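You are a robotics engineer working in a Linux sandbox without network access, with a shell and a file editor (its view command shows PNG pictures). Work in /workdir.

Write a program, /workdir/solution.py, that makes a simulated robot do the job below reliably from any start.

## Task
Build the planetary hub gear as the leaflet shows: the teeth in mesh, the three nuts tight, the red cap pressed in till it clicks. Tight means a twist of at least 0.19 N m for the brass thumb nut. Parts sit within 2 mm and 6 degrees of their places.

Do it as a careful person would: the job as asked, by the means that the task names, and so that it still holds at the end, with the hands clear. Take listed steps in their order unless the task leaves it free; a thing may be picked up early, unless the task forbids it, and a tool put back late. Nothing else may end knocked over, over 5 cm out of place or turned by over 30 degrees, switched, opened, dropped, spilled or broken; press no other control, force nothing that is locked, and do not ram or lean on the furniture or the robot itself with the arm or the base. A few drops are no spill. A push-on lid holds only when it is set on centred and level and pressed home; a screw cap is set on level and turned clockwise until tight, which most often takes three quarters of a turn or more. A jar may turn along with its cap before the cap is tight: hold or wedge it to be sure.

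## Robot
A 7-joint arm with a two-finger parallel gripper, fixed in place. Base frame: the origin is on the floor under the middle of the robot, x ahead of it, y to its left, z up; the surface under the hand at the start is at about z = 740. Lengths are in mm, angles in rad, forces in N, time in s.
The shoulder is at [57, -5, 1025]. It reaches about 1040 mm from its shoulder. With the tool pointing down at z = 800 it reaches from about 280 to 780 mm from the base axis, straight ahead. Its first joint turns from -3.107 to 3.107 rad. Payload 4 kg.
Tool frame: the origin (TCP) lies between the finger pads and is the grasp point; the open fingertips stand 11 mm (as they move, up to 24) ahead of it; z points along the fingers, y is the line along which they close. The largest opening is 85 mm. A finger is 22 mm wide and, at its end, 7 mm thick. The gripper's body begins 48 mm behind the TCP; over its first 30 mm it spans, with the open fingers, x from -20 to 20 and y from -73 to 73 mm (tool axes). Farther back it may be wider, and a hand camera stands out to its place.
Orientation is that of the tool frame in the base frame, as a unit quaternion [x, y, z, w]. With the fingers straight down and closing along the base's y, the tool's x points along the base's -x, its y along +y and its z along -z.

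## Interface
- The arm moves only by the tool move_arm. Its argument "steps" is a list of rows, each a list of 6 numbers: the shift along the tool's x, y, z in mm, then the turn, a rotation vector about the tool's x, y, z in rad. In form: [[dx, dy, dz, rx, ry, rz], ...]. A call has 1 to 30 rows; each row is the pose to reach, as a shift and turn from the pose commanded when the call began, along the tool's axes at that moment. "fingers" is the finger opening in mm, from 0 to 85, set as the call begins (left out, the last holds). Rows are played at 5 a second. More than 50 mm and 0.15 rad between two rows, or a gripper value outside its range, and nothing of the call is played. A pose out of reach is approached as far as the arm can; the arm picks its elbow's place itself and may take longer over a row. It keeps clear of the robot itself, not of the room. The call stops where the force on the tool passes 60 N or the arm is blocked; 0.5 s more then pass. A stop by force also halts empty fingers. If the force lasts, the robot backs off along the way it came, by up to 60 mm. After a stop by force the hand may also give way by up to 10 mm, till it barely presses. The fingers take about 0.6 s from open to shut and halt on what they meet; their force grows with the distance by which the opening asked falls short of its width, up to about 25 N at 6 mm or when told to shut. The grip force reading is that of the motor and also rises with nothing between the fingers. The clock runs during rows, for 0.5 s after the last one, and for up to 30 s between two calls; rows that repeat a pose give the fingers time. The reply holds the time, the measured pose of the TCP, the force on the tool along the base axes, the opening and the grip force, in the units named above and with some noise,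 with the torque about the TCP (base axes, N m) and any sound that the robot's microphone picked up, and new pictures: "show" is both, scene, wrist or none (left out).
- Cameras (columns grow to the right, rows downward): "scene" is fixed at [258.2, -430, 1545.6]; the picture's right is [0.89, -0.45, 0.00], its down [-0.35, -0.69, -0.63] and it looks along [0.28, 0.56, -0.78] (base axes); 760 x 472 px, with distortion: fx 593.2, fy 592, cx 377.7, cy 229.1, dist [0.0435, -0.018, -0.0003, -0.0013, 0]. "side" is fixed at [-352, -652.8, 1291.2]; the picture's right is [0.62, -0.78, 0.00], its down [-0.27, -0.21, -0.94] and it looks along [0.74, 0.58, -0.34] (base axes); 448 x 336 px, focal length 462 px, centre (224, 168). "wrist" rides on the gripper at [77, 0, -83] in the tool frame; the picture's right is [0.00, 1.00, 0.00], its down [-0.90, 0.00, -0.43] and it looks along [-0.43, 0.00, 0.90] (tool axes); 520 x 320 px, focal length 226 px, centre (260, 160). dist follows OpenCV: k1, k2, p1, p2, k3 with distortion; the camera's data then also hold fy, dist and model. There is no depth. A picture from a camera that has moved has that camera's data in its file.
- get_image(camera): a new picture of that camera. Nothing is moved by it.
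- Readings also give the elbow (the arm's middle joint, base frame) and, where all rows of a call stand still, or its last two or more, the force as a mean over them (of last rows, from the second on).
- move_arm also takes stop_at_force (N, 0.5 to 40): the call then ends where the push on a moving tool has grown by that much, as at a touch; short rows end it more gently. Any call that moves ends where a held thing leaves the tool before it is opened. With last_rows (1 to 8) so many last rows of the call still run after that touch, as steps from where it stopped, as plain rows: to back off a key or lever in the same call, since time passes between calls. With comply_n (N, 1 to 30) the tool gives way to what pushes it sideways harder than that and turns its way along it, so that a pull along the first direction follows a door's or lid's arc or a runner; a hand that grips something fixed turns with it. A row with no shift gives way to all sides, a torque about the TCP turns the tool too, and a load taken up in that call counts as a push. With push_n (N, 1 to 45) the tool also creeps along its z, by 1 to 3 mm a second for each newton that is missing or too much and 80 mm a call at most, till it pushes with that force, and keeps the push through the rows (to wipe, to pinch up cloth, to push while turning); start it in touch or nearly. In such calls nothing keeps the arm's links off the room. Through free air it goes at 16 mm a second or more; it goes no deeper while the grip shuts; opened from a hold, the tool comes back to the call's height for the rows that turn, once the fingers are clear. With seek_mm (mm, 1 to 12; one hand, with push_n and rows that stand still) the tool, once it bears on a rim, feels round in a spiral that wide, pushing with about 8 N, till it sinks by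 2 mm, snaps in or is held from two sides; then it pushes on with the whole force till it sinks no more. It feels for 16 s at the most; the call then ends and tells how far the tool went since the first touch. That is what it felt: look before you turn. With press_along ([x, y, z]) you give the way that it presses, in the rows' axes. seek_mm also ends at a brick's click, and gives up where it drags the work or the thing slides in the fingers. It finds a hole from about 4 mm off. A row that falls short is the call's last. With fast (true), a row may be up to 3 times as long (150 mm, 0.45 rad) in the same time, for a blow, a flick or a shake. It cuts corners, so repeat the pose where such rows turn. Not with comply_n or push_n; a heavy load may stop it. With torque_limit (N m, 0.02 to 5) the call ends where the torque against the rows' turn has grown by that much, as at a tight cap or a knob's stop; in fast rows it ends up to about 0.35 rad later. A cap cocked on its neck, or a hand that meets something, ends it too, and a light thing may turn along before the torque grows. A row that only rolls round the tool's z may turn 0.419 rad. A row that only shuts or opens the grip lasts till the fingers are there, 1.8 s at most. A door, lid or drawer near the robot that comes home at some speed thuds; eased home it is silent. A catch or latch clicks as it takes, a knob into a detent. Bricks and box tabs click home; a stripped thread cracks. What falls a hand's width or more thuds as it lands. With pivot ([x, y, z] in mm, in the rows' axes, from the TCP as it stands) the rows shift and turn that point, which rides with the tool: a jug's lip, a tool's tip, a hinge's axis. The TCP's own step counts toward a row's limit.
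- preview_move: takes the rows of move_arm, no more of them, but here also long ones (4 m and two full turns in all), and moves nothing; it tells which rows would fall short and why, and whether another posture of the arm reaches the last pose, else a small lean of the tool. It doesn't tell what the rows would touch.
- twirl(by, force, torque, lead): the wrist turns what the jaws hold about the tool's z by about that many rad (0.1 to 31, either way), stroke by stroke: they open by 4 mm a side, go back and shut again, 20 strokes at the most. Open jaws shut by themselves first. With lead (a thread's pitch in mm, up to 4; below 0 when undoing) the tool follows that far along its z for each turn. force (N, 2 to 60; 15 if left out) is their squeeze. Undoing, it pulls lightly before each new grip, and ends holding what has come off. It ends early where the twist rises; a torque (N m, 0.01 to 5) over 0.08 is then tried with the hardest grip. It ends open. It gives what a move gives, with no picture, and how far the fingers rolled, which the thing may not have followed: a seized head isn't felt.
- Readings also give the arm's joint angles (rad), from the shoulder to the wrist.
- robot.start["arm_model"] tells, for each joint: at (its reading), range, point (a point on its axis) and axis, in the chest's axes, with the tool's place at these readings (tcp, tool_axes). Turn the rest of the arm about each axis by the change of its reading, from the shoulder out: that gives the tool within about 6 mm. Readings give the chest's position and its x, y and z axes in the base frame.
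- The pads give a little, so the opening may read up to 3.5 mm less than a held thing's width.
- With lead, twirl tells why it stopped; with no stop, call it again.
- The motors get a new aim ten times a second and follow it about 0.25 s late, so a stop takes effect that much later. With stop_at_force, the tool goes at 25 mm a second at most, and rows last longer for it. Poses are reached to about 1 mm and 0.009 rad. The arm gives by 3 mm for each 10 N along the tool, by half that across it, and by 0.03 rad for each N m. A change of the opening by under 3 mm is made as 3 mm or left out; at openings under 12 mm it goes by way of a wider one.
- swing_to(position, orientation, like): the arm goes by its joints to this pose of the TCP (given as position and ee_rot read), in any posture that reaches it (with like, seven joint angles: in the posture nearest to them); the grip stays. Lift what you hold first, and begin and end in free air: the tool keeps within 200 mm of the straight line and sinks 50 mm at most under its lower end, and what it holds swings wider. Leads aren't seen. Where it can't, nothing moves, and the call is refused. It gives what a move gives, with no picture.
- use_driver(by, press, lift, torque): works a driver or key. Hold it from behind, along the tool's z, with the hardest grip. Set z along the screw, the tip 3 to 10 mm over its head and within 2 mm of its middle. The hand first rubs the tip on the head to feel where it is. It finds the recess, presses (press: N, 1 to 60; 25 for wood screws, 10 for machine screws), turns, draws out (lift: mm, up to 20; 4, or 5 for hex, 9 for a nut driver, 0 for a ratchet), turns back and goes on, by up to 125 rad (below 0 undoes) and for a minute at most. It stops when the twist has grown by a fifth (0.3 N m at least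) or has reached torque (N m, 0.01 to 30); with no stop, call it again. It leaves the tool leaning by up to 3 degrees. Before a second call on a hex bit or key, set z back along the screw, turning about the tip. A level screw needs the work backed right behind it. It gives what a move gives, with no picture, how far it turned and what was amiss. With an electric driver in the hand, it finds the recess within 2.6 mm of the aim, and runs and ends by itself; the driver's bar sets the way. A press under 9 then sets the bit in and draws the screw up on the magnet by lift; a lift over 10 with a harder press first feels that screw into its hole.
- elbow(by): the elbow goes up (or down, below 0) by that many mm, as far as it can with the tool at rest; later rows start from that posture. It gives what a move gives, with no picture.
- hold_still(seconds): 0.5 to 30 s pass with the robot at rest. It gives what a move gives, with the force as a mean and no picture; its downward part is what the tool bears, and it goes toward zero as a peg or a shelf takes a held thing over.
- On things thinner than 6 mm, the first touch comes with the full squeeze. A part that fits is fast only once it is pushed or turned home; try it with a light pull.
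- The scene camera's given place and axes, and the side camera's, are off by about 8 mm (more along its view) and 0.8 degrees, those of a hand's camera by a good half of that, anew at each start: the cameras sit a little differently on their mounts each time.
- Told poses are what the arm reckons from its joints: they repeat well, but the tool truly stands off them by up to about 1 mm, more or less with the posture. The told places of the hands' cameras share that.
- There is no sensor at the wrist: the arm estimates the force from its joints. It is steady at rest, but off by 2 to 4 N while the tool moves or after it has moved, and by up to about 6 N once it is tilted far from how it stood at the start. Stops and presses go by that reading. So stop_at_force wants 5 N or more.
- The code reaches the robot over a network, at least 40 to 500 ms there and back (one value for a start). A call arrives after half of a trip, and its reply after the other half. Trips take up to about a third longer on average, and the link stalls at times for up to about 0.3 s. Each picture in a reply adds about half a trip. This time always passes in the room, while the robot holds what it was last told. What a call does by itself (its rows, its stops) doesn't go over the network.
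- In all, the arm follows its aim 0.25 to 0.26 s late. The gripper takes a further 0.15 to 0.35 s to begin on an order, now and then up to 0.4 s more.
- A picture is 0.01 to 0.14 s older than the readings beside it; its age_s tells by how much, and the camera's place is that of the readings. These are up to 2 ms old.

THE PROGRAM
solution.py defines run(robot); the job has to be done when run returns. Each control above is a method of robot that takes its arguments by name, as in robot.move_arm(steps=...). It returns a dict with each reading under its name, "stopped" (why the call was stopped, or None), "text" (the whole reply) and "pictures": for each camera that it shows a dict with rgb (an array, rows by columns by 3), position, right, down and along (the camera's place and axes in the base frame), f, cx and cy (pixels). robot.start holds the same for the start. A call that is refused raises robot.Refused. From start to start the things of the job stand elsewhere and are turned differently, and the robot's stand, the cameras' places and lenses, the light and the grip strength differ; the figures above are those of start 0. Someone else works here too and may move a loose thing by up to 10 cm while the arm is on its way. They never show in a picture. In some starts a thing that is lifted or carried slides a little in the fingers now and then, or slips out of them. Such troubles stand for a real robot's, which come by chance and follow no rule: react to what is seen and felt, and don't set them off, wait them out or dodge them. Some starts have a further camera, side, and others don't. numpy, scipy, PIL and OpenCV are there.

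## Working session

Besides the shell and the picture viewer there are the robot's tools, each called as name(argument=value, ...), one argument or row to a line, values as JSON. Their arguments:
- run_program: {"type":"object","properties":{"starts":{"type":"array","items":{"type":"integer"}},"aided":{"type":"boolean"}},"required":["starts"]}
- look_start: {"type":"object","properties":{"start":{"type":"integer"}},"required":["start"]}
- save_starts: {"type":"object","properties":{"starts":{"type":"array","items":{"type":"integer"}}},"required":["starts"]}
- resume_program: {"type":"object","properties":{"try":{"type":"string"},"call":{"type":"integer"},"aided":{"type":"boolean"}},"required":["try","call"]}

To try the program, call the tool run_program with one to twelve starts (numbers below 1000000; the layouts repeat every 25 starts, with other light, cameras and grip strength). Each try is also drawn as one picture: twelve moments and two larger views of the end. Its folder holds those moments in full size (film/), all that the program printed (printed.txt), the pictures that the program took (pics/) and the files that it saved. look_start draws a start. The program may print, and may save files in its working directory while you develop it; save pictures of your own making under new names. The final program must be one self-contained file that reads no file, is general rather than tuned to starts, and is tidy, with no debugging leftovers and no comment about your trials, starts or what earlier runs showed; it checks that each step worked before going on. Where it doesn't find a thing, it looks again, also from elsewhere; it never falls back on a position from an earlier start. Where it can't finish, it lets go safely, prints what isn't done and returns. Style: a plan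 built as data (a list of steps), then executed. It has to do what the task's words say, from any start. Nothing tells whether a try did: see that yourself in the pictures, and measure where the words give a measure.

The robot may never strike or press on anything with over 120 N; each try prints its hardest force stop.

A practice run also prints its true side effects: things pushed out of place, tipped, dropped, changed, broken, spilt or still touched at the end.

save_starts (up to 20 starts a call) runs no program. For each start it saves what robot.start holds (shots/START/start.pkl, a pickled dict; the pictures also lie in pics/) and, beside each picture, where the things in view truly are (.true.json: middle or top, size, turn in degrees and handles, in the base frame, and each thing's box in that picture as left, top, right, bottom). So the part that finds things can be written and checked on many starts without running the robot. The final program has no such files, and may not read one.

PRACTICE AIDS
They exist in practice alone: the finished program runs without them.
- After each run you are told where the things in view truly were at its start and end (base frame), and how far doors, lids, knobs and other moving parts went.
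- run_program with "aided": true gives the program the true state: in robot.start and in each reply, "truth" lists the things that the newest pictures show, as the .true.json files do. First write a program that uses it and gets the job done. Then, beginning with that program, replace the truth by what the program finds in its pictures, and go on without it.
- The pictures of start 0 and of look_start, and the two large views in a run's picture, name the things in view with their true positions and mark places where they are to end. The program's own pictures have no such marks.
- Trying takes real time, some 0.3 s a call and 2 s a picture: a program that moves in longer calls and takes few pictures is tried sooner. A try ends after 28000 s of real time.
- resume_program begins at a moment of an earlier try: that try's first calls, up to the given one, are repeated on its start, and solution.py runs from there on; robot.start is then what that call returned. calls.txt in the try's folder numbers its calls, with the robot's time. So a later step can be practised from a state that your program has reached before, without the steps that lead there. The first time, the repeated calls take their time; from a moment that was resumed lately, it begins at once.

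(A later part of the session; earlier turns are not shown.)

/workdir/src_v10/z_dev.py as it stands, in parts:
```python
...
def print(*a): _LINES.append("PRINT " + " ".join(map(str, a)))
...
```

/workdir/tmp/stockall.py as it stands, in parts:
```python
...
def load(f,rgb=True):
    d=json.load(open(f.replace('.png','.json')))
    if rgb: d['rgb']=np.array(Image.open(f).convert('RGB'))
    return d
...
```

```bash
cd /workdir; sed -n 1215,1700p solution.py
```

```text
    def usual_grips(self, thing, yaw, lean, set_lean):
        """Grips on a part that is more or less upright: by its hub, head or edge, or by the ring's wall."""
        kind, axes = thing.kind, attitude(yaw, lean)
        point = thing.middle(self.floor) + (kind.grip_z - kind.height / 2) * thing.axis
        back = 1 if thing.needs_pinch() else np.interp(lean, [0, 0.3 if kind is WASHER else 0.8], [FINGER_HALF_WIDTH, 1])
        place = point - np.r_[polar(back, yaw), 0] + axes @ [FINGER_HALF_WIDTH, 0, -tip_length(kind.width)]
        walls = [side * RING_WALL_R * axes[:, 1] for side in (1, -1)] if kind is RING else [np.zeros(3)]
        return [Grip(Pose(place + wall - (wall @ thing.axis) * UP, yaw, lean), kind.width, set_lean) for wall in walls]

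    def fallen_grip(self, thing, yaw, lean, set_lean):
        """A grip across the widest place of a part, with the fingers off the ground now and when it is put down."""
        kind, axes, middle = thing.kind, attitude(yaw, lean), thing.middle(self.floor)
        radius, low, high = max(kind.profile)
        tips = middle + (low + high - kind.height) / 2 * thing.axis + 6 * axes[:, 2]
        for up in (UP, axes @ attitude(yaw, set_lean)[2]):
            lowest = up @ (tips - middle) - FINGER_HALF_WIDTH * abs(up @ axes[:, 0])
            tips = tips + up * max(0.0, 0.7 - kind.depth(up @ thing.axis) - lowest)
        return Grip(Pose(tips - tip_length(2 * radius) * axes[:, 2], yaw, lean), 2 * radius, set_lean)

    def rough_grips(self, thing, along):
        """Yields upright grips on whatever of a part stands out between facing sides, to get it out of a tight place."""
        points = thing.surface(self.floor)
        top = np.r_[thing.xy, points[:, 2].max()]
        for yaw in along + np.pi / 12 * np.arange(-15, 16):
            axes = attitude(yaw)
            local = (points - top) @ axes
            for depth, aside in product((6, 9, 14, 20, 26), (0, -7, 7, -14, 14, -21, 21)):
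                between = local[(abs(local[:, 0] - aside) < FINGER_HALF_WIDTH - 2) & (local[:, 2] < depth - 2)]
                if len(between) < 20 or depth > local[:, 2].max() - 0.5:
                    continue
                low, high = between[:, 1].min(), between[:, 1].max()
                left, right = (between[abs(between[:, 1] - side) < 0.4].mean(0) for side in (low, high))
                below = local[(abs(local[:, 0] - aside) < FINGER_HALF_WIDTH + 1) & (local[:, 2] < depth + 1), 1]
                skew = norm((left - right)[::2]) / (high - low + 1e-6)
                if skew < 0.35 and np.ptp(below) < high - low + 1.5 and high - low > 8:
                    place = top + axes @ [aside, (low + high) / 2, depth - tip_length(high - low)]
                    cost = 35 + abs(yaw - bearing(thing.xy)) + 20 * skew + 0.2 * abs(aside) + 20 / depth
                    yield cost, Grip(Pose(place, yaw), high - low, 0.0, rough=True)

    def grips(self, thing):
        """Yields the grips for a part, each with a cost for the handling that it leaves to be done."""
        kind, heading = thing.kind, bearing(self.carrier if thing.needs_pinch() else thing.xy)
        on_rack = kind is WASHER and thing.laid_out     # its ribs leave the edge free only along the rack
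        along = self.rack_angle + np.pi / 2 if on_rack else np.arctan2(thing.axis[1], thing.axis[0])
        yaws = heading + wrap(along - heading, np.pi) + np.pi * np.arange(-1, 2)
        for yaw in yaws if on_rack else np.r_[yaws, heading + 0.26 * np.arange(-9, 10)]:
            askew = abs(thing.axis[:2] @ polar(1, yaw + np.pi / 2))
            tilt = np.arctan2(thing.axis[:2] @ polar(1, yaw), thing.axis[2])
            for lean in LEANS if askew < 0.3 else []:
                cost = abs(yaw - heading) + 5 * abs(lean) + 30 * askew
                if thing.axis[2] > 0.88 or kind.flat:
                    if lean >= 0.1 * thing.needs_pinch():
                        cost += 25 * (lean > 0 and thing.measured and kind is not WASHER)
                        cost += 15 * (lean < 0.2 and thing.needs_pinch())
                        set_lean = np.clip(lean + tilt, LEANS[0], LEANS[-1])
                        yield from ((cost, grip) for grip in self.usual_grips(thing, yaw, lean, set_lean))
                    continue
                turns = [(0, tilt)] + [(15, wrap(tilt + side)) for side in (np.pi / 2, -np.pi / 2) if abs(tilt) > 2.2]
                turns = [(more, turn) for more, turn in turns if LEANS[0] - 0.2 < lean + turn < LEANS[-1] + 0.2]
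                more, turn = turns[0] if turns else (30, 0)
                set_lean = np.clip(lean + turn, LEANS[0], LEANS[-1])
                yield cost + more, self.fallen_grip(thing, yaw, lean, set_lean)
        if not thing.measured and not kind.flat:
            yield from self.rough_grips(thing, yaws[1])

    def choose_grip(self, thing, noted=None):
        """The grip that is easiest, keeps clear of other things and has not failed before."""
        obstacles, reach = self.obstacles(noted or thing, thing.base), thing.kind.reach

        def rating(option):
            cost, grip = option
            pose = grip.pose
            room = clearance([pose, pose.shifted(25 * UP)], grip.opening(), obstacles)
            failed = sum(norm(p.place - pose.place) < 20 and abs(p.yaw - pose.yaw) + abs(p.lean - pose.lean) / 2 < 0.2
                         for p in self.failed_grips)
            return 6 * min(room, 0) + 3 * min(room, 3) + min(room, 12) - cost - 10 * failed

        options = [(cost, grip) for cost, grip in self.grips(thing)
                   if grip.pose.in_reach(reach) and grip.pose.shifted(18 * UP).in_reach(reach)]
        if not options:
            self.doubted.append((thing.name, thing.xy))
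            raise Trouble(f"the {thing.name} is out of reach")
        return max(options, key=rating)[1]

    # ------------------------------------------------------------ taking and putting down

    def grasp(self, thing, grip):
        """Closes the fingers on a part and lifts it a little."""
        arm, kind, pose = self.arm, thing.kind, grip.pose
        top = thing.middle(self.floor)[2] + kind.depth(-thing.axis[2])
        above, opening = pose.shifted(UP * (top - pose.tips(grip.width) + 5)), grip.opening() + 3 * kind.heavy
        if thing.measured and (thing.laid_out or thing.base == 0) and abs(pose.yaw - arm.pose.yaw) < 0.3:
            arm.go(above.at_height(max(arm.pose.place[2], above.place[2])).drawn_back(), above)
        else:
            self.travel(above.at_height(self.raised_clear(above, opening, thing).place[2]), fingers=opening)
        pinch = thing.needs_pinch()
        deeper = 4 if pinch or (kind.heavy and not thing.measured) else 0
        touched = arm.feel(pose.place[2] - deeper, 8.0, 1.0 if pinch else 3.0)
        if touched and arm.place[2] > pose.place[2] + (2.5 if thing.measured and not pinch else 6):
            raise Trouble(f"the fingers met something on the way to the {thing.name}")
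        if touched and pinch:
            thing.base = arm.pose.tips(grip.width) - self.floor
            arm.send([arm.pose.shifted(-24 * GIVE * UP)])
        arm.stay(fingers=0)
        if kind is RING and thing.measured:     # it swivels as a finger settles on its teeth
            swivelled, share = kind.fit(arm.look(), thing.xy, self.floor, 4.0)
            thing.xy = swivelled[:2] if share > 0.6 else thing.xy
        middle, axis = arm.axes.T @ (thing.middle(self.floor) - arm.place), arm.axes.T @ thing.axis
        if grip.rough and arm.gap > 4:
            grip.width = arm.gap
        if abs(arm.gap - grip.width) > 3.2:
            arm.send([arm.pose.at_height(arm.place[2] + 2)], fingers=opening)
            raise Trouble(f"the fingers missed the {thing.name}")
        if not grip.rough:
            middle[1], axis[1] = np.sign(middle[1]) * RING_WALL_R if kind is RING else 0, 0
        self.held = Held(thing, grip, middle, axis / norm(axis), thing.turn - pose.yaw)
        self.things.remove(thing)
        if thing.measured and thing.base == 0:
            self.mark(thing.xy, kind.radius + 15, True)
        if thing.laid_out:
            self.doubted += [(thing.name, thing.xy)] * 2
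        self.lift(pose.place[2] + 18 - arm.pose.place[2])
        self.check_hold()

    def lift(self, by):
        """Raises the hand gently. A held part that does not come along is let go."""
        arm = self.arm
        if arm.feel(arm.pose.place[2] + by, 15.0 + np.clip(arm.reply["contact_force"][2], 0, 25), 5.0) and self.held:
            raise Trouble(f"the {self.let_go(self.held_place(arm.pose)[1]).name} does not come free")

    def pick(self, name):
        """Takes a part so that it can be put in. One that is far off or has fallen is first stood up near by."""
        if KINDS[name].colour == "gleam" and len(self.built) not in self.build_pictures:
            # Steel that has fallen on steel shows only as a change.
            self.build_pictures[len(self.built)] = [(p, self.picture_from(p)) for p in self.look_round(self.carrier[:2], 80)]
        for _ in range(5):
            thing = self.find(name)
            grip = self.choose_grip(thing)
            try:
                self.grasp(thing, grip)
            except Trouble:
                self.failed_grips.append(grip.pose)
                if not self.held:
                    self.doubted.append((name, thing.xy))
                if not self.held and not (thing.laid_out and thing.kind.rest):
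                    thing.laid_out, thing.measured, thing.axis = False, False, None
                raise
            if name == "washer" or (thing.measured and grip.pose.lean == 0):
                return
            self.put_down()
        raise Trouble(f"the {name} does not come to stand")

    def free_place(self):
        """A bare spot and a yaw for putting the held part down, with room for the hand to take it again."""
        held, obstacles = self.held, self.obstacles()
        kind, spots = held.thing.kind, self.easy_spots()
        ratings = np.minimum(self.room(spots) - kind.radius, 50) - 0.02 * norm(spots - self.arm.place[:2])
        fallen = held.thing.axis[2] < 0.88
        options = []
        for k in np.argsort(-ratings)[:12]:
            for yaw in bearing(spots[k]) + np.array([-1.2, 1.2] if fallen else [0, -0.8, 0.8]):
                poses = [self.hold_pose(spots[k], 0.0, yaw)]
                poses += [Pose(np.r_[spots[k], self.floor + 22], yaw, lean) for lean in LEANS[[0, -1]] if fallen]
                room = clearance(poses, held.grip.width + 10, obstacles)
                rating = ratings[k] + 2 * min(room, 12) - 2 * abs(yaw - bearing(spots[k]))
                options.append((rating - 99 * sum(not pose.in_reach(kind.reach) for pose in poses), k, yaw))
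        _, k, yaw = max(options)
        return spots[k], yaw

    def put_down(self):
        """Sets the held part on the bare bench."""
        spot, yaw = self.free_place()
        pose = self.hold_pose(spot, 0.0, yaw)
        upright = pose.axes()[2] @ self.held.axis > 0.95 and not self.held.grip.rough
        self.travel(pose.shifted((30 if self.held.grip.rough else 14) * UP))
        self.arm.feel(pose.place[2] - 6)
        self.check_hold()
        thing = self.let_go(0.0)
        self.mark(spot, thing.kind.radius + 5, False)
        if upright and abs(self.arm.pose.lean - pose.lean) < 0.1:
            thing.axis = UP

    def let_go(self, base, margin=6.0):
        """Opens the fingers and lifts them. The part is noted as loose, lying in a way not yet known."""
        arm, held = self.arm, self.held
        thing = Thing(held.thing.name, self.held_place(arm.pose)[0], base, axis=None)
        arm.stay(fingers=held.grip.width + margin)
        self.things.append(thing)
        self.held = None
        arm.go(arm.pose.shifted(24 * UP).drawn_back(), step=10.0)
        return thing

    def shut_on_build(self):
        """Whether the fingers have lost their part and shut on the pin or post that it was going over."""
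        arm = self.arm
        if not self.held or norm(arm.place[:2] - self.carrier[:2]) > DECK_R:
            return False
        arm.stay(fingers=0)
        low = arm.pose.tips(arm.gap) < self.floor + PIN.seat + PIN.height + 2
        return low and abs(arm.gap - PIN.width) < 2 and self.held.grip.width > arm.gap + 4.5

    def empty_hand(self):
        """Lifts the fingers and puts down what they still hold, or notes where a part that slipped out may lie."""
        if self.shut_on_build():
            self.let_go(self.held_place(self.arm.pose)[1], 0.0)
        self.lift(20)
        arm, held = self.arm, self.held
        if not held:
            return
        arm.stay(fingers=0)
        if arm.gap > 1.2:
            held.grip.width = arm.gap
            self.put_down()
            return
        xy = self.held_place(arm.pose)[0]
        xy += (held.thing.xy - xy) * min(1.0, 20 / (norm(held.thing.xy - xy) + 1e-6))
        under = [top - self.floor for *place, radius, top in self.solids() if norm(xy - place) < radius + 30]
        self.things.append(Thing(held.thing.name, xy, max(under, default=0.0), axis=None))
        self.held = None


# ---------------------------------------------------------------- the job

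# Views of the carrier: turn from its heading, height of the fingertips, and distances aside and back from it.
CALIBRATION = [(0, 66, 0, 40), (0, 100, 60, 30), (0, 100, -60, 30),
               (1.6, 66, 0, 30), (1.6, 140, 0, 10), (-1.6, 140, 0, 10), (-1.6, 66, 0, 30)]
UPRIGHT_REACH = 703.0       # from the shoulder, for work on the build


def hole_pattern(view, xy, floor):
    """The bare carrier's rough pose from its three dark holes."""
    steps = np.arange(-24.0, 24.1, 1.0)
    tries = np.stack(np.meshgrid(xy[0] + steps, xy[1] + steps, np.arange(0, THIRD, 0.035)), -1).reshape(-1, 3)
    xs, ys = (c + np.arange(-70.0, 70.1) for c in xy)
    plan = view.from_above([view.layer("grey")], floor + FLOOR_Z, xs, ys)[0]
    dark = cv2.GaussianBlur(cv2.morphologyEx(plan, cv2.MORPH_BLACKHAT, np.ones((13, 13))), (0, 0), 2)
    depth = np.min([map_coordinates(dark, (tries[:, :2] - xy + 70).T + polar(HOLE_CIRCLE, tries[:, 2] + k * THIRD), order=1)
                    for k in range(3)], 0)
    if depth.max() < 25:
        raise Trouble("the carrier's holes do not show")
    return tries[depth.argmax()]


def fit_mount(views, poses, mount, floor):
    """The camera's mount and the carrier's pose that best explain some views, and the misfit that is left."""
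    rims = HOLES + [DECK]

    def costs(x):
        """The unknowns are the mount, the carrier's pose, and how much holes and deck seem swollen."""
        out = [x[:3] * 0.05, x[3:6] * 60, x[9:] * 0.1]
        for view, found in zip(views, edges):
            view.remount(x)
            out += [(rim_misses(view, rim, pixels, x[6:9], floor) - x[9 + (rim is DECK)]) * (0.5 if rim is DECK else 1)
                    for rim, pixels in zip(rims, found)]
        return np.concatenate(out)

    edges = [[edge_pixels(view, hole, coarse_fit(view, [hole], pose, floor, 5.0), floor, 1.6)[0] for hole in HOLES]
             for view, pose in zip(views, poses)]
    state = np.r_[mount, poses[0], 0, 0]
    for width in (2.0, 1.3, 1.3):
        state = least_squares(costs, state, loss="soft_l1", f_scale=0.15, x_scale=[1, 1, 1, .01, .01, .01, 1, 1, .02, 1, 1]).x
        misfit = np.median(abs(costs(state)))
        edges = [[edge_pixels(view, rim, state[6:9], floor, width)[0] for rim in rims] for view in views]
    return state[:6], state[6:9], misfit


class Job(Handler):
    """The steps of the leaflet."""

    def __init__(self, robot):
        super().__init__(robot)
        self.carrier_lost, self.tight = False, []

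    # ------------------------------------------------------------ the carrier and the camera

    def calibrate(self, xy):
        """Finds how the camera truly sits on the hand, and the bench's height, from views of the carrier."""
        heading, views, poses = bearing(xy), [], []
        for turn, tips, aside, back in CALIBRATION:
            self.travel(self.eye_pose(xy + polar(aside, heading + np.pi / 2), heading + turn, 0.0, tips, back))
            views.append(self.arm.look())
            poses.append(hole_pattern(views[-1], xy, self.floor))
            poses[-1][2] = poses[0][2] + wrap(poses[-1][2] - poses[0][2], THIRD)
            xy = poses[0][:2]
        if np.ptp(poses, 0)[2] > 0.25:
            raise Trouble("the views of the carrier do not agree")
        floor = self.floor + self.touch(np.mean(poses[3:], 0)[:2], heading, POST_Z, above=12) - POST_Z
        if abs(floor - self.floor) > 5:
            raise Trouble("the carrier's post was not felt")
        mount, carrier, misfit = fit_mount(views, poses, self.arm.mount, floor)
        if misfit > 0.25 or norm(mount[:3]) > 30:
            raise Trouble("the views of the carrier do not agree")
        self.arm.mount, self.carrier, self.floor = mount, carrier, floor

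    def carrier_rims(self, built):
        """The edges that show the carrier's pose with some parts on it. A nut counts once it is tight."""
        pins = thrice(raised(PIN.rims[0], PIN.seat), HOLE_CIRCLE, 0.0)
        rims = [pins[k] if ("pin", k) in built else HOLES[k] for k in range(3)]
        rims += [STUDS[k] for k in range(3) if ("nut", k) not in built]
        rims += [thrice(raised(rim, NUT.seat), STUD_CIRCLE, THIRD / 2)[k] for k in self.tight for rim in NUT_TOP]
        return rims + [POST] * (("cap", 0) not in built) + [DECK] * (("ring", 0) not in built)

    def look_at_build(self, xy, yaw, back=55.0, just_placed=()):
        """Takes a picture of the build and brings the carrier's pose up to date.

        A part that has just left the fingers may hide the carrier; otherwise the carrier has to show.
        """
        arm, lean = self.arm, self.held.grip.set_lean if self.held else 0.0
        pose = Pose(np.r_[xy - polar(back * max(0.4, 1 - lean), yaw), self.cruise_height()], yaw, lean)
        self.travel(pose.drawn_back(reach=self.held.thing.kind.reach if self.held else WRIST_REACH))
        view = arm.look()
        if self.held:
            self.check_hold()
            kind, (middle, base) = self.held.thing.kind, self.held_place(arm.pose)
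            view.hide_cylinder(middle, kind.radius + 3, self.floor + base, self.floor + base + kind.height)
        for reach in (3.0, 9.0):
            pose, share = fit_rims(view, self.carrier_rims([*self.built, *just_placed]), self.carrier, self.floor, reach, 0.01)
            if share > (0.38 if norm((pose - self.carrier)[:2]) < 1.0 else 0.5):
                self.carrier = pose
                return view
        if just_placed:
            return view
        self.carrier_lost = True
        raise Trouble("the carrier is not where it was")

    def find_carrier_again(self):
        """Looks for the build within a hand's width of where it was."""
        rims = [DECK] if ("ring", 0) not in self.built else [raised(rim, RING.seat) for rim in RING.rims]
        pose, yaw = self.carrier, bearing(self.carrier)
        for tips, back, reach in ((190, -10, 110.0), (110, 30, 16.0)):
            self.travel(self.eye_pose(pose[:2], yaw, 0.2 * (tips > 150), tips, back), fingers=0)
            view = self.arm.look()
            pose = fit_rims(view, rims, coarse_fit(view, rims, pose, self.floor, reach), self.floor, 8.0)[0]
        pose, share = fit_turned(view, self.carrier_rims(self.built), pose, self.floor, 6)
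        if share < 0.4:
            raise Trouble("the carrier was not found again")
        self.move_carrier(pose)
        self.carrier_lost = False
        self.draw_carrier_in()

    def move_carrier(self, pose):
        self.mark(self.carrier[:2], CARRIER.radius + 10, True)
        self.mark(pose[:2], CARRIER.radius + 5, False)
        self.carrier, self.build_pictures = pose, {}

    def draw_carrier_in(self):
        """Slides the carrier by its post a little towards the robot if the hand cannot stand upright over all of it."""
        arm, xy = self.arm, self.carrier[:2]
        excess = max(norm(stud.centre(self.carrier) - SHOULDER[:2]) for stud in STUDS) - UPRIGHT_REACH
        if excess <= 2 or ("planet", 0) in self.built:
            return
        length, others = min(excess + 3, 45), np.vstack([self.leaflet, self.solids()[len(self.build_solids()):]])
        shifts = [-polar(min(length / np.cos(turn), 47), bearing(xy) + turn) for turn in (0, 0.3, -0.3, 0.6, -0.6)]
        shift = max(shifts, key=lambda s: (norm(others[:, :2] - xy - s) - others[:, 2] - CARRIER.radius).min(initial=15))
        yaw = self.work_yaw(xy, CARRIER.grip_z, 20, np.arctan2(shift[1], shift[0]) + np.pi / 2, np.pi)
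        grip = Pose(np.r_[xy, self.floor + CARRIER.grip_z + tip_length(CARRIER.width)], yaw)
        self.travel(grip.shifted(25 * UP).drawn_back(), fingers=20)
        arm.go(grip.shifted(20 * UP))
        arm.feel(grip.place[2], 8.0, 4.0)
        arm.stay(fingers=0)
        arm.send(arm.pose.way_to(grip.shifted(np.r_[shift, 0]), 2.0))
        self.move_carrier(np.r_[arm.place[:2], self.carrier[2]])
        arm.stay(fingers=22)
        self.travel(self.eye_pose(self.carrier[:2], bearing(xy), 0, 66, 40))
        view, rims = arm.look(), self.carrier_rims(self.built)
        self.carrier = fit_turned(view, rims, fit_rims(view, rims[6:], self.carrier, self.floor, 4.0)[0], self.floor)[0]

    # ------------------------------------------------------------ putting in

    def work_yaw(self, xy, height, gap=0.0, angle=0.0, period=0.2):
        """Of the yaws `angle` plus periods, the one that gives the hand room and reach and is nearest to straight out.

        `height` is that of the held part or, with an empty hand, that of the fingertips.
        """
        heading, obstacles = bearing(xy), self.obstacles(over=height)
        reach = self.held.thing.kind.reach if self.held else WRIST_REACH
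        gap += self.held.grip.width if self.held else 0
        steady = 5.0 if self.held and self.held.thing.needs_pinch() else 0.0

        def rating(yaw):
            pose = self.hold_pose(xy, height, yaw) if self.held else Pose(np.r_[xy, self.floor + height + tip_length(gap)], yaw)
            room = clearance([pose, pose.shifted(40 * UP)], gap, obstacles)
            cost = abs(yaw - heading) + steady * abs(yaw - self.arm.pose.yaw) + 99 * (not pose.in_reach(reach))
            return min(room, 6) + 2 * min(room, 1.5) - cost

        turns = wrap(angle - heading, period) + period * np.arange(-12, 13)
        return max(heading + turns[abs(turns) < 2.5], key=rating)

    def lower_in(self, xy, yaw, enter, seat, slack=1.5):
        """Takes the held part from above the height `enter`, where it meets the build, down to `seat`.

        Returns the height that it got to. The slack grows with each attempt, as it may have slid down in the fingers.
        """
        arm, kind = self.arm, self.held.thing.kind
        home = self.hold_pose(xy, seat, yaw)
        self.travel(home.shifted((enter + 11 - seat) * UP))
        for attempt in range(5):
            arm.feel(home.place[2] - 1.5, 7.0)
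            self.check_hold()
            height = self.held_place(arm.pose.at_height(arm.place[2]))[1]
            if height < seat + slack + attempt:
                return height
            if attempt == 4 or height > enter + 3:
                break
            if kind in (PLANET, SUN) and height < enter - 6 and attempt > 0:
                arm.roll(np.pi / kind.teeth * attempt * (-1) ** attempt, step=0.03, push_n=5)
                arm.ease_off(5)
            else:
                arm.seek(10, 2.5 + attempt)
        raise Trouble(f"the {self.held.thing.name} does not go home")

    def seen_in_place(self, name, index):
        kind, yaw = KINDS[name], self.arm.pose.yaw
        for back in (25, 55, 0):
            view = self.look_at_build(self.seat(name, index), yaw, back, [(name, index)])
            seat, base = self.seat(name, index), self.floor + kind.seat
            pose, share = kind.fit(view, seat, base, 3.0)
            if share > 0.4 and norm(pose[:2] - seat) < 2.0 and kind.phase(view, pose, base)[1] > 0.55:
                return True
        return False

    def felt_in_place(self, name, index):
        """Whether a part's top is at its height: the ring's at three places, a planet's on both sides of its pin."""
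        top, spots, gap = KINDS[name].seat + KINDS[name].height, [self.seat(name, index)], 14.0 * (name == "planet")
        if name == "ring":
            spots = [spots[0] + polar(57, bearing(self.carrier) + np.pi + k * THIRD) for k in range(3)]
        return all(abs(self.touch(xy, self.work_yaw(xy, top, gap), top, gap, 6.0) - top) < 1.3 for xy in spots)

    def in_place(self, thing, index):
        """Checks whether a part that left the fingers sits in its place, and then counts it as built."""
        name = thing.name
        may_stand_high = name in ("ring", "pin") or (name != "washer" and thing.base > thing.kind.seat + 1.5)
        if self.seen_in_place(name, index) and (not may_stand_high or self.felt_in_place(name, index)):
            self.count_as_built(thing, index)
        return (name, index) in self.built

    def confirm(self, thing, index):
        if not self.in_place(thing, index):
            raise Trouble(f"the {thing.name} does not sit in its place")

    def left_near(self, name, index):
        """The part, if any, that left the fingers near its place."""
        seat = self.seat(name, index)
        return next((t for t in self.things if t.name == name and t.axis is None and norm(t.xy - seat) < 60), None)

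    def fell_home(self, name, index):
        """Whether a part that only has to drop in has come to sit in its place."""
        thing = name not in ("carrier", "nut", "cap") and self.left_near(name, index)
        return thing and self.in_place(thing, index)

    def count_as_built(self, thing, index):
        self.things.remove(thing)
        self.built.append((thing.name, index))

    # ------------------------------------------------------------ the steps

    def place_carrier(self, _):
        self.carrier, self.things, self.stands = None, [], []
        views = self.survey()
        self.take_stock(views, ["carrier"])
        if not self.things:
            raise Trouble("the carrier was not found")
        xy = max(self.things, key=lambda t: t.score).xy
        self.things = []
        self.calibrate(xy)
        for view in views:
            view.remount(self.arm.mount)
        self.hide_build(views)
        self.map_bench(views)
        self.take_stock(views, self.wanted_names())
        self.draw_carrier_in()

    def fit_ring(self, _):
        self.pick("ring")
        yaw = self.work_yaw(self.seat("ring"), RING.seat, 6)
        self.look_at_build(self.seat("ring"), yaw, 75)
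        self.lower_in(self.seat("ring"), yaw, FLOOR_Z + 4, RING.seat, 2.5)      # the inner finger lands on the carrier first
        self.confirm(self.let_go(RING.seat), 0)

    def fit_pin(self, index):
        """Stands a pin in its hole. If its planet is on already, the fingers stop above that and push it the last bit."""
        through = ("planet", index) in self.built
        enter, seat = (PLANET.seat + PLANET.height, PIN.seat + 9) if through else (FLOOR_Z, PIN.seat)
        self.pick("pin")
        yaw = self.work_yaw(self.seat("pin", index), seat, 6)
        self.look_at_build(self.seat("pin", index), yaw)
```

```bash
cd /workdir; head -c 1500 runs/037_start422/calls.txt; echo; cut -c1-260 runs/037_start422/calls.txt | sed -n 52,125p; ls runs/037_start422/pics | grep png | tr '\n' ' '
```

```text
1 0.9 s move_arm
2 2.8 s move_arm
3 10.9 s swing_to
4 12.2 s move_arm
5 13.4 s move_arm
6 15.7 s move_arm
7 16.9 s move_arm
8 18.9 s move_arm
9 20.0 s move_arm
10 22.4 s move_arm
11 23.6 s move_arm
12 26.3 s move_arm
13 27.4 s move_arm
14 30.1 s move_arm
15 31.3 s move_arm
16 33.4 s move_arm
17 34.6 s move_arm
18 37.4 s move_arm
19 38.5 s move_arm
20 41.5 s move_arm
21 42.6 s move_arm
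22 47.5 s move_arm
23 48.7 s move_arm
24 50.6 s move_arm
25 51.7 s move_arm
26 53.7 s move_arm
27 54.8 s move_arm
28 58.8 s move_arm
29 59.9 s move_arm
30 61.8 s move_arm
31 63.0 s move_arm
32 68.6 s move_arm
33 70.3 s move_arm
34 71.4 s move_arm
35 73.3 s move_arm
36 74.4 s move_arm
37 78.8 s move_arm
38 83.3 s move_arm
39 89.0 s move_arm
40 90.1 s move_arm
41 93.0 s move_arm
42 95.6 s move_arm
43 97.3 s move_arm
44 98.5 s move_arm
45 100.4 s move_arm
46 105.8 s move_arm
47 107.3 s move_arm
48 108.6 s move_arm
49 110.5 s move_arm
50 112.4 s move_arm
51 114.1 s move_arm
52 115.5 s move_arm
53 117.4 s move_arm
54 120.5 s swing_to
55 122.5 s move_arm
56 123.6 s move_arm
57 125.2 s move_arm
58 126.4 s move_arm
59 128.1 s move_arm
60 129.3 s move_arm
61 131.0 s move_arm
62 132.2 s move_arm
63 134.0 s move_arm
64 135.1 s move_arm
65 137.4 s move_arm
66 138.6 s move_arm
67 140.2 s move_arm
68 141.4 s move_arm
69 143.7 s move_arm
70 146.9 s move_arm
71 148.4 s move_arm
72 150.1 s move_arm
73 153.7 s move_arm
74 155.0 s move_arm
75 156.1 s move_arm
76 157.2 s move_arm
77 158.3 s move_arm
78 159.5 s move
52 115.5 s move_arm
53 117.4 s move_arm
54 120.5 s swing_to
55 122.5 s move_arm
56 123.6 s move_arm
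57 125.2 s move_arm
58 126.4 s move_arm
59 128.1 s move_arm
60 129.3 s move_arm
61 131.0 s move_arm
62 132.2 s move_arm
63 134.0 s move_arm
64 135.1 s move_arm
65 137.4 s move_arm
66 138.6 s move_arm
67 140.2 s move_arm
68 141.4 s move_arm
69 143.7 s move_arm
70 146.9 s move_arm
71 148.4 s move_arm
72 150.1 s move_arm
73 153.7 s move_arm
74 155.0 s move_arm
75 156.1 s move_arm
76 157.2 s move_arm
77 158.3 s move_arm
78 159.5 s move_arm
79 160.7 s move_arm
80 162.4 s move_arm
81 163.5 s move_arm
82 166.3 s move_arm
83 167.4 s move_arm
84 168.6 s move_arm
85 169.7 s move_arm
86 170.8 s move_arm
87 171.9 s move_arm
88 173.6 s move_arm
89 174.8 s move_arm
90 177.1 s move_arm
91 178.2 s move_arm
92 179.9 s move_arm
93 181.1 s move_arm
94 183.5 s move_arm
95 184.6 s move_arm
96 186.3 s move_arm
97 187.5 s move_arm
98 189.9 s move_arm
99 191.0 s move_arm
100 192.7 s move_arm
101 193.9 s move_arm
102 196.2 s move_arm
103 197.3 s move_arm
104 199.1 s move_arm
105 200.2 s move_arm
106 202.5 s move_arm
107 203.7 s move_arm
108 205.4 s move_arm
109 206.5 s move_arm
110 208.8 s move_arm
111 210.0 s move_arm
112 211.7 s move_arm
113 212.8 s move_arm
114 215.1 s move_arm
115 216.2 s move_arm
116 217.9 s move_arm
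117 219.1 s move_arm
118 221.5 s move_arm
119 222.6 s move_arm
120 224.3 s move_arm
121 225.5 s move_arm
122 227.8 s move_arm
123 228.9 s move_arm
124 230.6 s move_arm
125 231.7 s move_arm
000_scene.png 000_side.png 000_wrist.png 006_wrist.png 008_wrist.png 011_wrist.png 014_wrist.png 016_wrist.png 019_wrist.png 022_wrist.png 024_wrist.png 027_wrist.png 030_wrist.png 032_wrist.png 035_wrist.png 038_wrist.png 040_wrist.png 044_wrist.png 046_wrist.png 053_wrist.png 058_wrist.png 073_wrist.png 075_wrist.png 078_wrist.png 080_wrist.png 082_wrist.png 085_wrist.png 087_wrist.png 
```

```bash
cd /workdir; cut -c1-230 runs/037_start418/calls.txt | sed -n 58,150p; ls runs/037_start418/pics | grep png | tr '\n' ' '; sed -n 1700,1943p solution.py; cat mk.sh; ls src
```

```text
58 114.6 s move_arm
59 115.9 s move_arm
60 117.3 s move_arm
61 119.0 s move_arm
62 119.8 s move_arm
63 123.5 s move_arm
64 125.5 s move_arm
65 126.9 s move_arm
66 128.6 s move_arm
67 129.4 s move_arm
68 130.6 s move_arm
69 131.5 s move_arm
70 132.9 s move_arm
71 133.8 s move_arm
72 137.4 s move_arm
73 138.2 s move_arm
74 139.6 s move_arm
75 140.4 s move_arm
76 141.9 s move_arm
77 142.8 s move_arm
78 146.5 s move_arm
79 149.0 s move_arm
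80 150.3 s move_arm
81 152.0 s move_arm
82 157.1 s move_arm
83 159.2 s move_arm
84 160.0 s move_arm
85 161.1 s move_arm
86 162.3 s move_arm
87 163.4 s move_arm
88 164.8 s move_arm
89 165.7 s move_arm
90 168.6 s move_arm
91 169.9 s move_arm
92 171.8 s move_arm
93 173.2 s move_arm
94 174.1 s move_arm
95 174.9 s move_arm
96 176.8 s move_arm
97 177.7 s move_arm
98 178.9 s move_arm
99 179.8 s move_arm
100 181.1 s move_arm
101 182.0 s move_arm
102 183.3 s move_arm
103 184.2 s move_arm
104 185.5 s move_arm
105 186.4 s move_arm
106 188.7 s move_arm
107 190.0 s move_arm
108 191.5 s move_arm
109 193.4 s move_arm
110 194.2 s move_arm
111 195.7 s move_arm
112 196.6 s move_arm
113 197.9 s move_arm
114 198.8 s move_arm
115 201.5 s move_arm
116 203.9 s move_arm
117 205.2 s move_arm
118 206.8 s move_arm
119 209.5 s move_arm
120 210.4 s move_arm
121 211.2 s move_arm
122 212.3 s move_arm
123 213.1 s move_arm
124 214.0 s move_arm
125 214.8 s move_arm
126 216.3 s move_arm
127 217.2 s move_arm
128 219.2 s move_arm
129 220.1 s move_arm
130 221.5 s move_arm
131 222.4 s move_arm
132 224.4 s move_arm
133 225.3 s move_arm
134 226.8 s move_arm
135 227.6 s move_arm
136 229.7 s move_arm
137 230.5 s move_arm
138 232.0 s move_arm
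139 232.8 s move_arm
140 234.9 s move_arm
141 235.8 s move_arm
142 237.2 s move_arm
143 238.1 s move_arm
144 240.1 s move_arm
145 241.0 s move_arm
146 242.4 s move_arm
147 243.3 s move_arm
148 245.4 s move_arm
149 246.2 s move_arm
150 247.7 s move_arm
000_scene.png 000_side.png 000_wrist.png 006_wrist.png 008_wrist.png 011_wrist.png 013_wrist.png 016_wrist.png 018_wrist.png 021_wrist.png 023_wrist.png 026_wrist.png 029_wrist.png 031_wrist.png 033_wrist.png 036_wrist.png 039_wrist.png 043_wrist.png 045_wrist.png 059_wrist.png 061_wrist.png 066_wrist.png 071_wrist.png 079_wrist.png 085_wrist.png 087_wrist.png 090_wrist.png 092_wrist.png 094_wrist.png 097_wrist.png 121_wrist.png 123_wrist.png 125_wrist.png 127_wrist.png 130_wrist.png 135_wrist.png 138_wrist.png 140_wrist.png         self.look_at_build(self.seat("pin", index), yaw)
        self.lower_in(self.seat("pin", index), yaw, enter, seat, 1.5 if through else 3.0)
        pin = self.let_go(seat)
        if through:
            self.touch(self.seat("pin", index), yaw, PIN.seat + PIN.height, above=14.0)
        self.confirm(pin, index)

    def keep_pin(self, index):
        """Feels whether a pin is still in, and puts it back if it has come out."""
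        xy, top = self.seat("pin", index), PIN.seat + PIN.height
        if ("pin", index) in self.built and self.touch(xy, self.work_yaw(xy, top), top) < top - 3:
            self.built.remove(("pin", index))
        if ("pin", index) not in self.built:
            self.fit_pin(index)

    def fit_washer(self, index):
        enter = PIN.seat + PIN.height if index < 3 else POST_Z
        self.pick("washer")
        yaw = self.work_yaw(self.seat("washer", index), enter - 10, 4, self.arm.pose.yaw)
        self.look_at_build(self.seat("washer", index), yaw)
        self.lower_in(self.seat("washer", index), yaw, enter + 1, enter - 10, 3.0)
        self.confirm(self.let_go(WASHER.seat, 4), index)

    def fit_planet(self, index):
        self.pick("planet")
        yaw = self.work_yaw(self.seat("planet", index), PLANET.seat, 6)
        view = self.look_at_build(self.seat("planet", index), yaw, 45)
        out, phase = self.carrier[2] + index * THIRD, RING.phase(view, self.carrier, self.floor + RING.seat)[0]
        tooth = out + (wrap(phase - out, 2 * np.pi / RING.teeth) * RING.teeth + np.pi) / PLANET.teeth
        yaw += wrap(tooth - self.held.turn - yaw, 2 * np.pi / PLANET.teeth)
        height = self.lower_in(self.seat("planet", index), yaw, PIN.seat + PIN.height + 1, PLANET.seat)
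        self.confirm(self.let_go(height), index)

    def sun_tooth(self, view):
        """The angle at which a tooth of the sun meshes with the planets, and how far each of them wants it from there."""
        teeth, weights = [], []
        for k in range(3):
            out = self.carrier[2] + k * THIRD
            phase, clear = PLANET.phase(view, self.seat("planet", k), self.floor + PLANET.seat)
            teeth.append(out + (np.pi - wrap(phase - out - np.pi, 2 * np.pi / PLANET.teeth) * PLANET.teeth) / SUN.teeth)
            weights.append(clear ** 2)
        tooth = np.angle(np.dot(weights, np.exp(1j * SUN.teeth * np.array(teeth)))) / SUN.teeth
        return tooth, wrap(np.array(teeth) - tooth, 2 * np.pi / SUN.teeth)

    def line_up_planets(self):
        """Turns planets within their play until all three leave the same gaps for the sun."""
        arm = self.arm
        for _ in range(3):
            _, offsets = self.sun_tooth(self.look_at_build(self.seat("sun"), self.work_yaw(self.seat("sun"), STUD_Z), 30))
            if np.ptp(offsets) < 0.075:
                return
            offsets -= np.median(offsets)
            index = int(abs(offsets).argmax())
            xy, tips = self.seat("planet", index), PLANET.seat + PLANET.grip_z + 1
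            grip = Pose(np.r_[xy, self.floor + tips + tip_length(PLANET.width)], self.work_yaw(xy, tips, PLANET.width + 7))
            self.travel(grip.shifted(16 * UP), fingers=PLANET.width + 7)
            arm.feel(grip.place[2], 8.0, 3.0)
            arm.stay(fingers=PLANET.width - 3)
            arm.roll(offsets[index] * SUN.teeth / PLANET.teeth, step=0.03)
            arm.stay(fingers=PLANET.width + 7)

    def fit_sun(self, _):
        if not any(t.name == "sun" and t.base > 0 for t in self.things):
            self.line_up_planets()
        self.pick("sun")
        yaw = self.work_yaw(self.seat("sun"), SUN.seat, 4)
        tooth, _ = self.sun_tooth(self.look_at_build(self.seat("sun"), yaw, 45))
        yaw = self.work_yaw(self.seat("sun"), SUN.seat, 4, tooth - self.held.turn, 2 * np.pi / SUN.teeth)
        height = self.lower_in(self.seat("sun"), yaw, POST_Z + 3, SUN.seat)
        self.confirm(self.let_go(height, 4), 0)

    def cover_turn(self):
        """The held cover's turn from the hand's yaw. It is looked at anew, as it may swivel between the fingers."""
        yaw, (xy, base) = self.arm.pose.yaw, self.held_place(self.arm.pose)
        expected = np.r_[xy, yaw + self.held.turn]
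        pose, share = fit_turned(self.arm.look(), COVER.rims + COVER_HOLES, expected, self.floor + base, swing=0.3)
        return pose[2] - yaw if share > 0.45 else self.held.turn

    def fit_cover(self, _):
        self.pick("cover")
        yaw = self.work_yaw(self.seat("cover"), STUD_Z, 6, self.carrier[2] - self.held.turn, THIRD)
        self.look_at_build(self.seat("cover"), yaw, 85)
        yaw += wrap(self.carrier[2] - self.cover_turn() - yaw, THIRD)
        height = self.lower_in(self.seat("cover"), yaw, STUD_Z, COVER.seat, 2.0)
        self.confirm(self.let_go(height), 0)

    def stroke_range(self, xy):
        """The lowest and highest yaw between which the hand can roll over a stud."""
        runs = [[]]
        for yaw in bearing(xy) + np.linspace(-2.5, 2.5, 26):
            if clearance([Pose(np.r_[xy, self.floor + NUT_TIPS + 24], yaw)], 32, self.leaflet) > 0:
                runs[-1].append(yaw)
            else:
                runs.append([])
        widest = max(runs, key=len)
        if len(widest) < 5:
            raise Trouble("there is no room to turn the nut")
        return widest[0], widest[-1]

    def start_nut(self, index):
        """Sets a nut on its stud and turns it until a light pull no longer lifts it."""
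        arm = self.arm
        self.pick("nut")
        low, high = self.stroke_range(self.seat("nut", index))
        yaw = np.clip(bearing(self.seat("nut", index)), min(low + 2.5, high), high)
        self.look_at_build(self.seat("nut", index), yaw)
        self.lower_in(self.seat("nut", index), yaw, STUD_Z, STUD_Z - 2.5, 1.7)
        for _ in range(3):
            arm.send([arm.pose.shifted(-1.3 * UP)])
            arm.roll(low - arm.pose.yaw)
            resting = arm.place[2]
            caught = arm.feel(resting + 5, 6.0, 1.0)
            self.check_hold()
            if caught:
                self.count_as_built(self.let_go(STUD_Z - 2, 7), index)
                return
            arm.roll(high - low)
            arm.feel(resting - 4, 6.0, 1.0)
        raise Trouble("the nut does not take on its thread")

    def nut_slack(self, index):
        """How far a nut stands above the height at which it bears on the cover."""
        xy, top = self.seat("nut", index), NUT.seat + NUT.height
        slack = self.touch(xy, self.work_yaw(xy, top, 8), top, 8, 10) - top
        if slack < -2:
            raise Trouble("the nut is not on its stud")
        return slack

    def turn_nut(self, index, angle, opening, step):
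        """Turns the fingers clockwise on a nut, stroke by stroke, by an angle or until it twice holds against them."""
        arm, xy, wide = self.arm, self.seat("nut", index), NUT.width + 7
        low, high = self.stroke_range(xy)
        first = np.clip(bearing(xy) + angle / 2, min(low + angle, high), high)
        self.travel(Pose(np.r_[xy, self.floor + NUT_TIPS + tip_length(NUT.width) + 16], first), fingers=wide)
        if arm.feel(arm.pose.place[2] - 16, 9.0, 4.0) and arm.pose.tips(wide) > self.floor + NUT_TIPS + 3:
            raise Trouble("the fingers do not get round the nut")
        stops = 0
        while angle > 0.2 and stops < 2:
            stopped = arm.roll(-min(angle, first - low), step, 3, fingers=opening, torque_limit=NUT_TWIST)
            angle, stops = angle - max(first - arm.pose.yaw, 0.1), (stops + 1) * stopped
            arm.roll(first - arm.pose.yaw if angle > 0.2 and stops < 2 else 0.0, wait=3, fingers=wide)

    def tighten_nut(self, index):
        """Runs a nut down until a further turn brings it no lower, and ends with a slow stroke in the hardest grip."""
        self.look_at_build(self.seat("nut", index), self.work_yaw(self.seat("nut", index), NUT_TIPS), 25)
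        slack = self.nut_slack(index)
        for _ in range(4):
            self.turn_nut(index, 2 * np.pi * max(slack / NUT_LEAD, 1.0), NUT.width - 3.5, 0.41)
            before, slack = slack, self.nut_slack(index)
            if slack < 1.5 and before - slack < 0.5 * NUT_LEAD:
                self.turn_nut(index, 1.2, 0.0, 0.045)
                self.tight.append(index)
                return
        raise Trouble("the nut does not come down on the cover")

    def fit_cap(self, _):
        """Lets the cap drop into the boss from just above its catch, then presses it home in one firm push."""
        arm, top, cap = self.arm, CAP.seat + CAP.height, self.left_near("cap", 0)
        if not cap or not self.seen_in_place("cap", 0):
            self.pick("cap")
            yaw = self.work_yaw(self.seat("cap"), CAP.seat, 3.5)
            self.look_at_build(self.seat("cap"), yaw)
            arm.sounds = []
            self.lower_in(self.seat("cap"), yaw, 62, CAP.seat + 3.5, 0.5)
            cap = self.let_go(CAP.seat, 3.5)
        self.travel(Pose(np.r_[self.seat("cap"), self.floor + top + tip_length(0) + 7], arm.pose.yaw), fingers=0)
        for force in (16, 28, 40):
            arm.feel(self.floor + top + tip_length(0) - 5 - GIVE * force, force, 1.0)
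            if any("snap" in sound or "click" in sound for sound in arm.sounds):
                self.confirm(cap, 0)
                return
        raise Trouble("the cap does not click home")

    # ------------------------------------------------------------ before and after

    def recover(self):
        """Gets back to a state from which a step can begin."""
        self.empty_hand()
        if self.carrier_lost:
            self.find_carrier_again()

    def withdraw(self):
        """Lets go of everything and takes the hand clear."""
        arm = self.arm
        for attempt in range(4):
            try:
                if attempt == 2 and self.held:
                    arm.feel(self.hold_pose(np.zeros(2), 0.0, 0.0).place[2], step=4.0)
                    self.let_go(0.0)
                self.empty_hand()
                arm.stay(fingers=max(arm.gap, 20))
                arm.go(arm.pose.at_height(max(arm.place[2], self.cruise_height() + 20)).drawn_back())
                arm.go(arm.pose.shifted(60 * UP).drawn_back(480))
                return
            except (Trouble, arm.robot.Refused) as trouble:
                print(f"Withdrawing: {trouble}")


@dataclass
class Step:
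    text: str
    part: str
    index: int
    action: Callable


PLAN = [
    Step("find the carrier", "carrier", 0, Job.place_carrier),
    Step("lay the ring gear on the carrier", "ring", 0, Job.fit_ring),
    *[Step(f"stand pin {k + 1} in its hole", "pin", k, Job.fit_pin) for k in range(3)],
    *[Step(f"slip washer {k + 1} on", "washer", k, Job.fit_washer) for k in range(4)],
    *[Step(f"mesh planet {k + 1} with the ring", "planet", k, Job.fit_planet) for k in range(3)],
    Step("mesh the sun with the planets", "sun", 0, Job.fit_sun),
    *[Step(f"make sure that pin {k + 1} is still in", "pin", k, Job.keep_pin) for k in range(3)],
    Step("put the cover on", "cover", 0, Job.fit_cover),
    *[step for k in range(3) for step in (Step(f"start nut {k + 1} on its stud", "nut", k, Job.start_nut),
                                          Step(f"tighten nut {k + 1}", "nut", k, Job.tighten_nut))],
    Step("press the cap in", "cap", 0, Job.fit_cap),
]
ATTEMPTS = 16


def perform(job, step):
    """Tries a step until its checks pass; says whether they did."""
    for attempt in range(ATTEMPTS):
        try:
            if attempt:
                job.recover()
            if not job.fell_home(step.part, step.index):
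                step.action(job, step.index)
            return True
        except (Trouble, job.arm.robot.Refused) as trouble:
            print(f"While trying to {step.text}: {trouble}")
    return False


def run(robot):
    job, steps_left = Job(robot), list(PLAN)
    try:
        while steps_left and perform(job, steps_left[0]):
            steps_left.pop(0)
    finally:
        job.withdraw()
        print("Not done: " + "; ".join(step.text for step in steps_left) if steps_left else "The hub gear is built.")
#!/bin/bash
cd /workdir; cat src/a_head.py src/b_see.py src/b_outline.py src/c_arm.py src/d_parts.py src/e_scene.py src/f_hand.py src/g_job.py > solution.py
if [ "$1" = final ]; then sed -i '/^ *trace(/d' solution.py; else cat src/z_dev.py "$@" >> solution.py; fi
python3 -c "import ast;ast.parse(open('/workdir/solution.py').read())"; wc -l solution.py; date
a_head.py
b_outline.py
b_see.py
c_arm.py
d_parts.py
e_scene.py
f_hand.py
g_job.py
z_dev.py
```

```bash
cd /workdir; cat src/z_dev.py; cat > /tmp/mont.py <<'E'
import sys,json,glob
from PIL import Image, ImageDraw
import numpy as np
d=sys.argv[1]; ids=sys.argv[3:]
W=3
M=Image.new('RGB',(520*W,320*((len(ids)+W-1)//W)))
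for j,i in enumerate(ids):
    im=Image.open(f'{d}/pics/{i}_wrist.png').convert('RGB')
    c=json.load(open(f'{d}/pics/{i}_wrist.json'))
    p=np.array(c['position']); r=np.array(c['right']); dn=np.array(c['down']); al=np.array(c['along'])
    z=-0.43*dn+0.9*al; x=-0.9*dn-0.43*al
    tcp=p-77*x+83*z
    t=f"{i} tcp {tcp.round(0)} z {z.round(2)} x {x.round(2)}"
    print(t)
    ImageDraw.Draw(im).text((5,5),t,fill=(255,255,0))
    M.paste(im,((j%W)*520,(j//W)*320))
M.save(sys.argv[2])
E
python3 /tmp/mont.py runs/037_start422 /tmp/m422.png 044 046 053 058 073 075 078 080 082 085 087; python3 /tmp/mont.py runs/037_start418 /tmp/m418.png 059 061 066 071 079 085 087 090 092 094 097 121; cat runs/037_start422/pics/053_wrist.json
```

```text
# ---- development harness
import pickle as _pk, traceback as _tb, copy as _cp, time as _tm
_LOG, _LINES, _run, _N, _JOB, _STATES, _RESUME, _T, _KEPT, _HOOKS = [], [], run, [0], [], {}, [], [0.0], [], []
_NAMES = {"pin": "planet pin", "washer": "bronze thrust washer", "planet": "planet gear", "sun": "sun gear", "nut": "brass thumb nut",
          "cap": "cap", "cover": "blue carrier cover", "ring": "black ring gear", "carrier": "planet carrier"}
np.set_printoptions(suppress=True, linewidth=200)
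def _truth(job, name, xy):
    t = [x for x in job.arm.reply.get("truth", []) if x["name"].endswith(_NAMES[name])]
    t = min(t, key=lambda x: norm(np.array(x["centre"][:2]) - xy[:2])) if t else None
    return t and ((np.array(t["centre"]) - [0, 0, 740]).tolist(), t.get("tilt"), t.get("yaw"))
def _plain(views): return [dict(rgb=np.uint8(v.rgb), open=v.open, place=v.place, axes=v.axes, focal=v.focal, centre=v.centre) for v in views]
def _keep(job, thing, views, solids, middle, before=()):
    t = _truth(job, thing.name, middle)
    _KEPT.append(dict(name=thing.name, near=thing.xy, solids=solids, floor=job.floor, hue=job.hue, truth=t, call=_N[0], mount=job.arm.mount,
                      carrier=job.carrier, views=_plain(views), before=_plain(before)))
    return t
def trace(*a):
    if a[0] == "JOB":
        job = a[1]; _JOB[:] = a[1:]
        if _RESUME:
            st = _pk.loads(_RESUME[0]); job.arm.mount = st.pop("mount"); del a[2][:len(a[2]) - st.pop("left")]
            st["things"] = [Thing(**t) for t in st["things"]]; st["failed_grips"] = [Pose(**p) for p in st["failed_grips"]]
            job.__dict__.update(st)
        return
    if a[0] == "STEP" and _JOB:
        job = _JOB[0]
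        st = {k: v for k, v in job.__dict__.items() if k not in ("arm", "held", "build_pictures")}
        st["things"] = [dict(t.__dict__) for t in job.things]; st["failed_grips"] = [dict(p.__dict__) for p in job.failed_grips]
        st["mount"], st["left"] = job.arm.mount, len(_JOB[1])
        _STATES[_N[0]] = _pk.dumps(st)
        a = a + ("t", _T[0], "cpu", round(_tm.process_time(), 1))
    line = f"[{_N[0]}] " + " ".join(str(x) for x in a).replace("\n", " | ")
    _LINES.append(line); _LOG.append(("trace", line, None))
class _Spy:
    def __init__(s, r): s._r = r
    def call(s, k, **kw):
        rep = getattr(s._r, k)(**kw); _N[0] += 1; _T[0] = rep.get("t", _T[0])
        _LOG.append((k, {a: (b if a != "steps" else (len(b), b[-1])) for a, b in kw.items()}, rep))
        if rep.get("heard"): trace("SOUND", rep["heard"])
        if rep.get("stopped") and ("left the tool" in rep["stopped"] or not {"stop_at_force", "torque_limit"} & set(kw)): trace("STOPPED", rep["stopped"][:150], rep["position"])
        return rep
    def __getattr__(s, k):
        v = getattr(s._r, k)
        if k in ("start", "Refused") or not callable(v): return v
        def f(**kw):
            for hook in _HOOKS:
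                rep = hook(s, k, kw)
                if rep: return rep
            return s.call(k, **kw)
        return f
def print(*a): _LINES.append("PRINT " + " ".join(map(str, a)))
def run(robot):
    import builtins
    try:
        _run(_Spy(robot))
    except Exception:
        trace("CRASH", _tb.format_exc()[-900:])
    finally:
        _pk.dump(_LOG, open("log.pkl", "wb")); _pk.dump(_STATES, open("states.pkl", "wb")); _pk.dump(_KEPT, open("kept.pkl", "wb"))
        open("trace.txt", "w").write("\n".join(_LINES) + "\n")
        builtins.print([l[:60] for l in _LINES if "STEP" in l][-1:], sum("TROUBLE" in l for l in _LINES), "troubles", _LINES[-1][:80])
044 tcp [597. 343. 905.] z [-0. -0. -1.] x [ 0.49 -0.87 -0.  ]
046 tcp [586. 360. 831.] z [-0. -0. -1.] x [ 0.49 -0.87 -0.  ]
053 tcp [670. 491. 834.] z [ 0.3   0.04 -0.95] x [0.94 0.14 0.3 ]
058 tcp [730. 460. 769.] z [ 0.34  0.27 -0.9 ] x [0.7  0.56 0.43]
073 tcp [306. 317. 834.] z [-0. -0. -1.] x [ 0.61  0.79 -0.  ]
075 tcp [315. 329. 859.] z [-0. -0. -1.] x [ 0.61  0.79 -0.  ]
078 tcp [242. 366. 875.] z [ 0. -0. -1.] x [ 0.6   0.79 -0.  ]
080 tcp [324. 342. 875.] z [ 0. -0. -1.] x [ 0.6   0.79 -0.  ]
082 tcp [369. 269. 875.] z [ 0. -0. -1.] x [ 0.6   0.79 -0.  ]
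085 tcp [305. 318. 834.] z [ 0. -0. -1.] x [0.61 0.79 0.  ]
087 tcp [315. 330. 859.] z [ 0. -0. -1.] x [0.61 0.79 0.  ]
059 tcp [629. 262. 831.] z [ 0. -0. -1.] x [0.91 0.42 0.  ]
061 tcp [604. 456. 834.] z [-0. -0. -1.] x [ 0.92 -0.38  0.  ]
066 tcp [624. 405. 766.] z [ 0. -0. -1.] x [ 0.79 -0.61  0.  ]
071 tcp [604. 237. 832.] z [ 0.  0. -1.] x [0.82 0.57 0.  ]
079 tcp [645. 266. 831.] z [-0. -0. -1.] x [ 0.82  0.56 -0.  ]
085 tcp [676. 258. 831.] z [-0. -0. -1.] x [-0.42  0.91 -0.  ]
087 tcp [688. 230. 832.] z [-0. -0. -1.] x [-0.42  0.91 -0.  ]
090 tcp [665. 280. 831.] z [-0. -0. -1.] x [-0.42  0.91 -0.  ]
092 tcp [595. 336. 875.] z [ 0.  0. -1.] x [0.9  0.42 0.  ]
094 tcp [656. 275. 875.] z [ 0.  0. -1.] x [0.9  0.42 0.01]
097 tcp [663. 190. 875.] z [ 0. -0. -1.] x [0.91 0.42 0.  ]
121 tcp [291. 435. 834.] z [ 0.    0.01 -1.  ] x [0.47 0.88 0.01]
{"position": [717.4, 498.1, 936.5], "right": [0.1444, -0.9895, 0.0037], "down": [-0.9798, -0.1425, 0.14], "along": [-0.1381, -0.0239, -0.9901], "f": 225.6, "cx": 260.0, "cy": 160.0, "age_s": 0.041}
```

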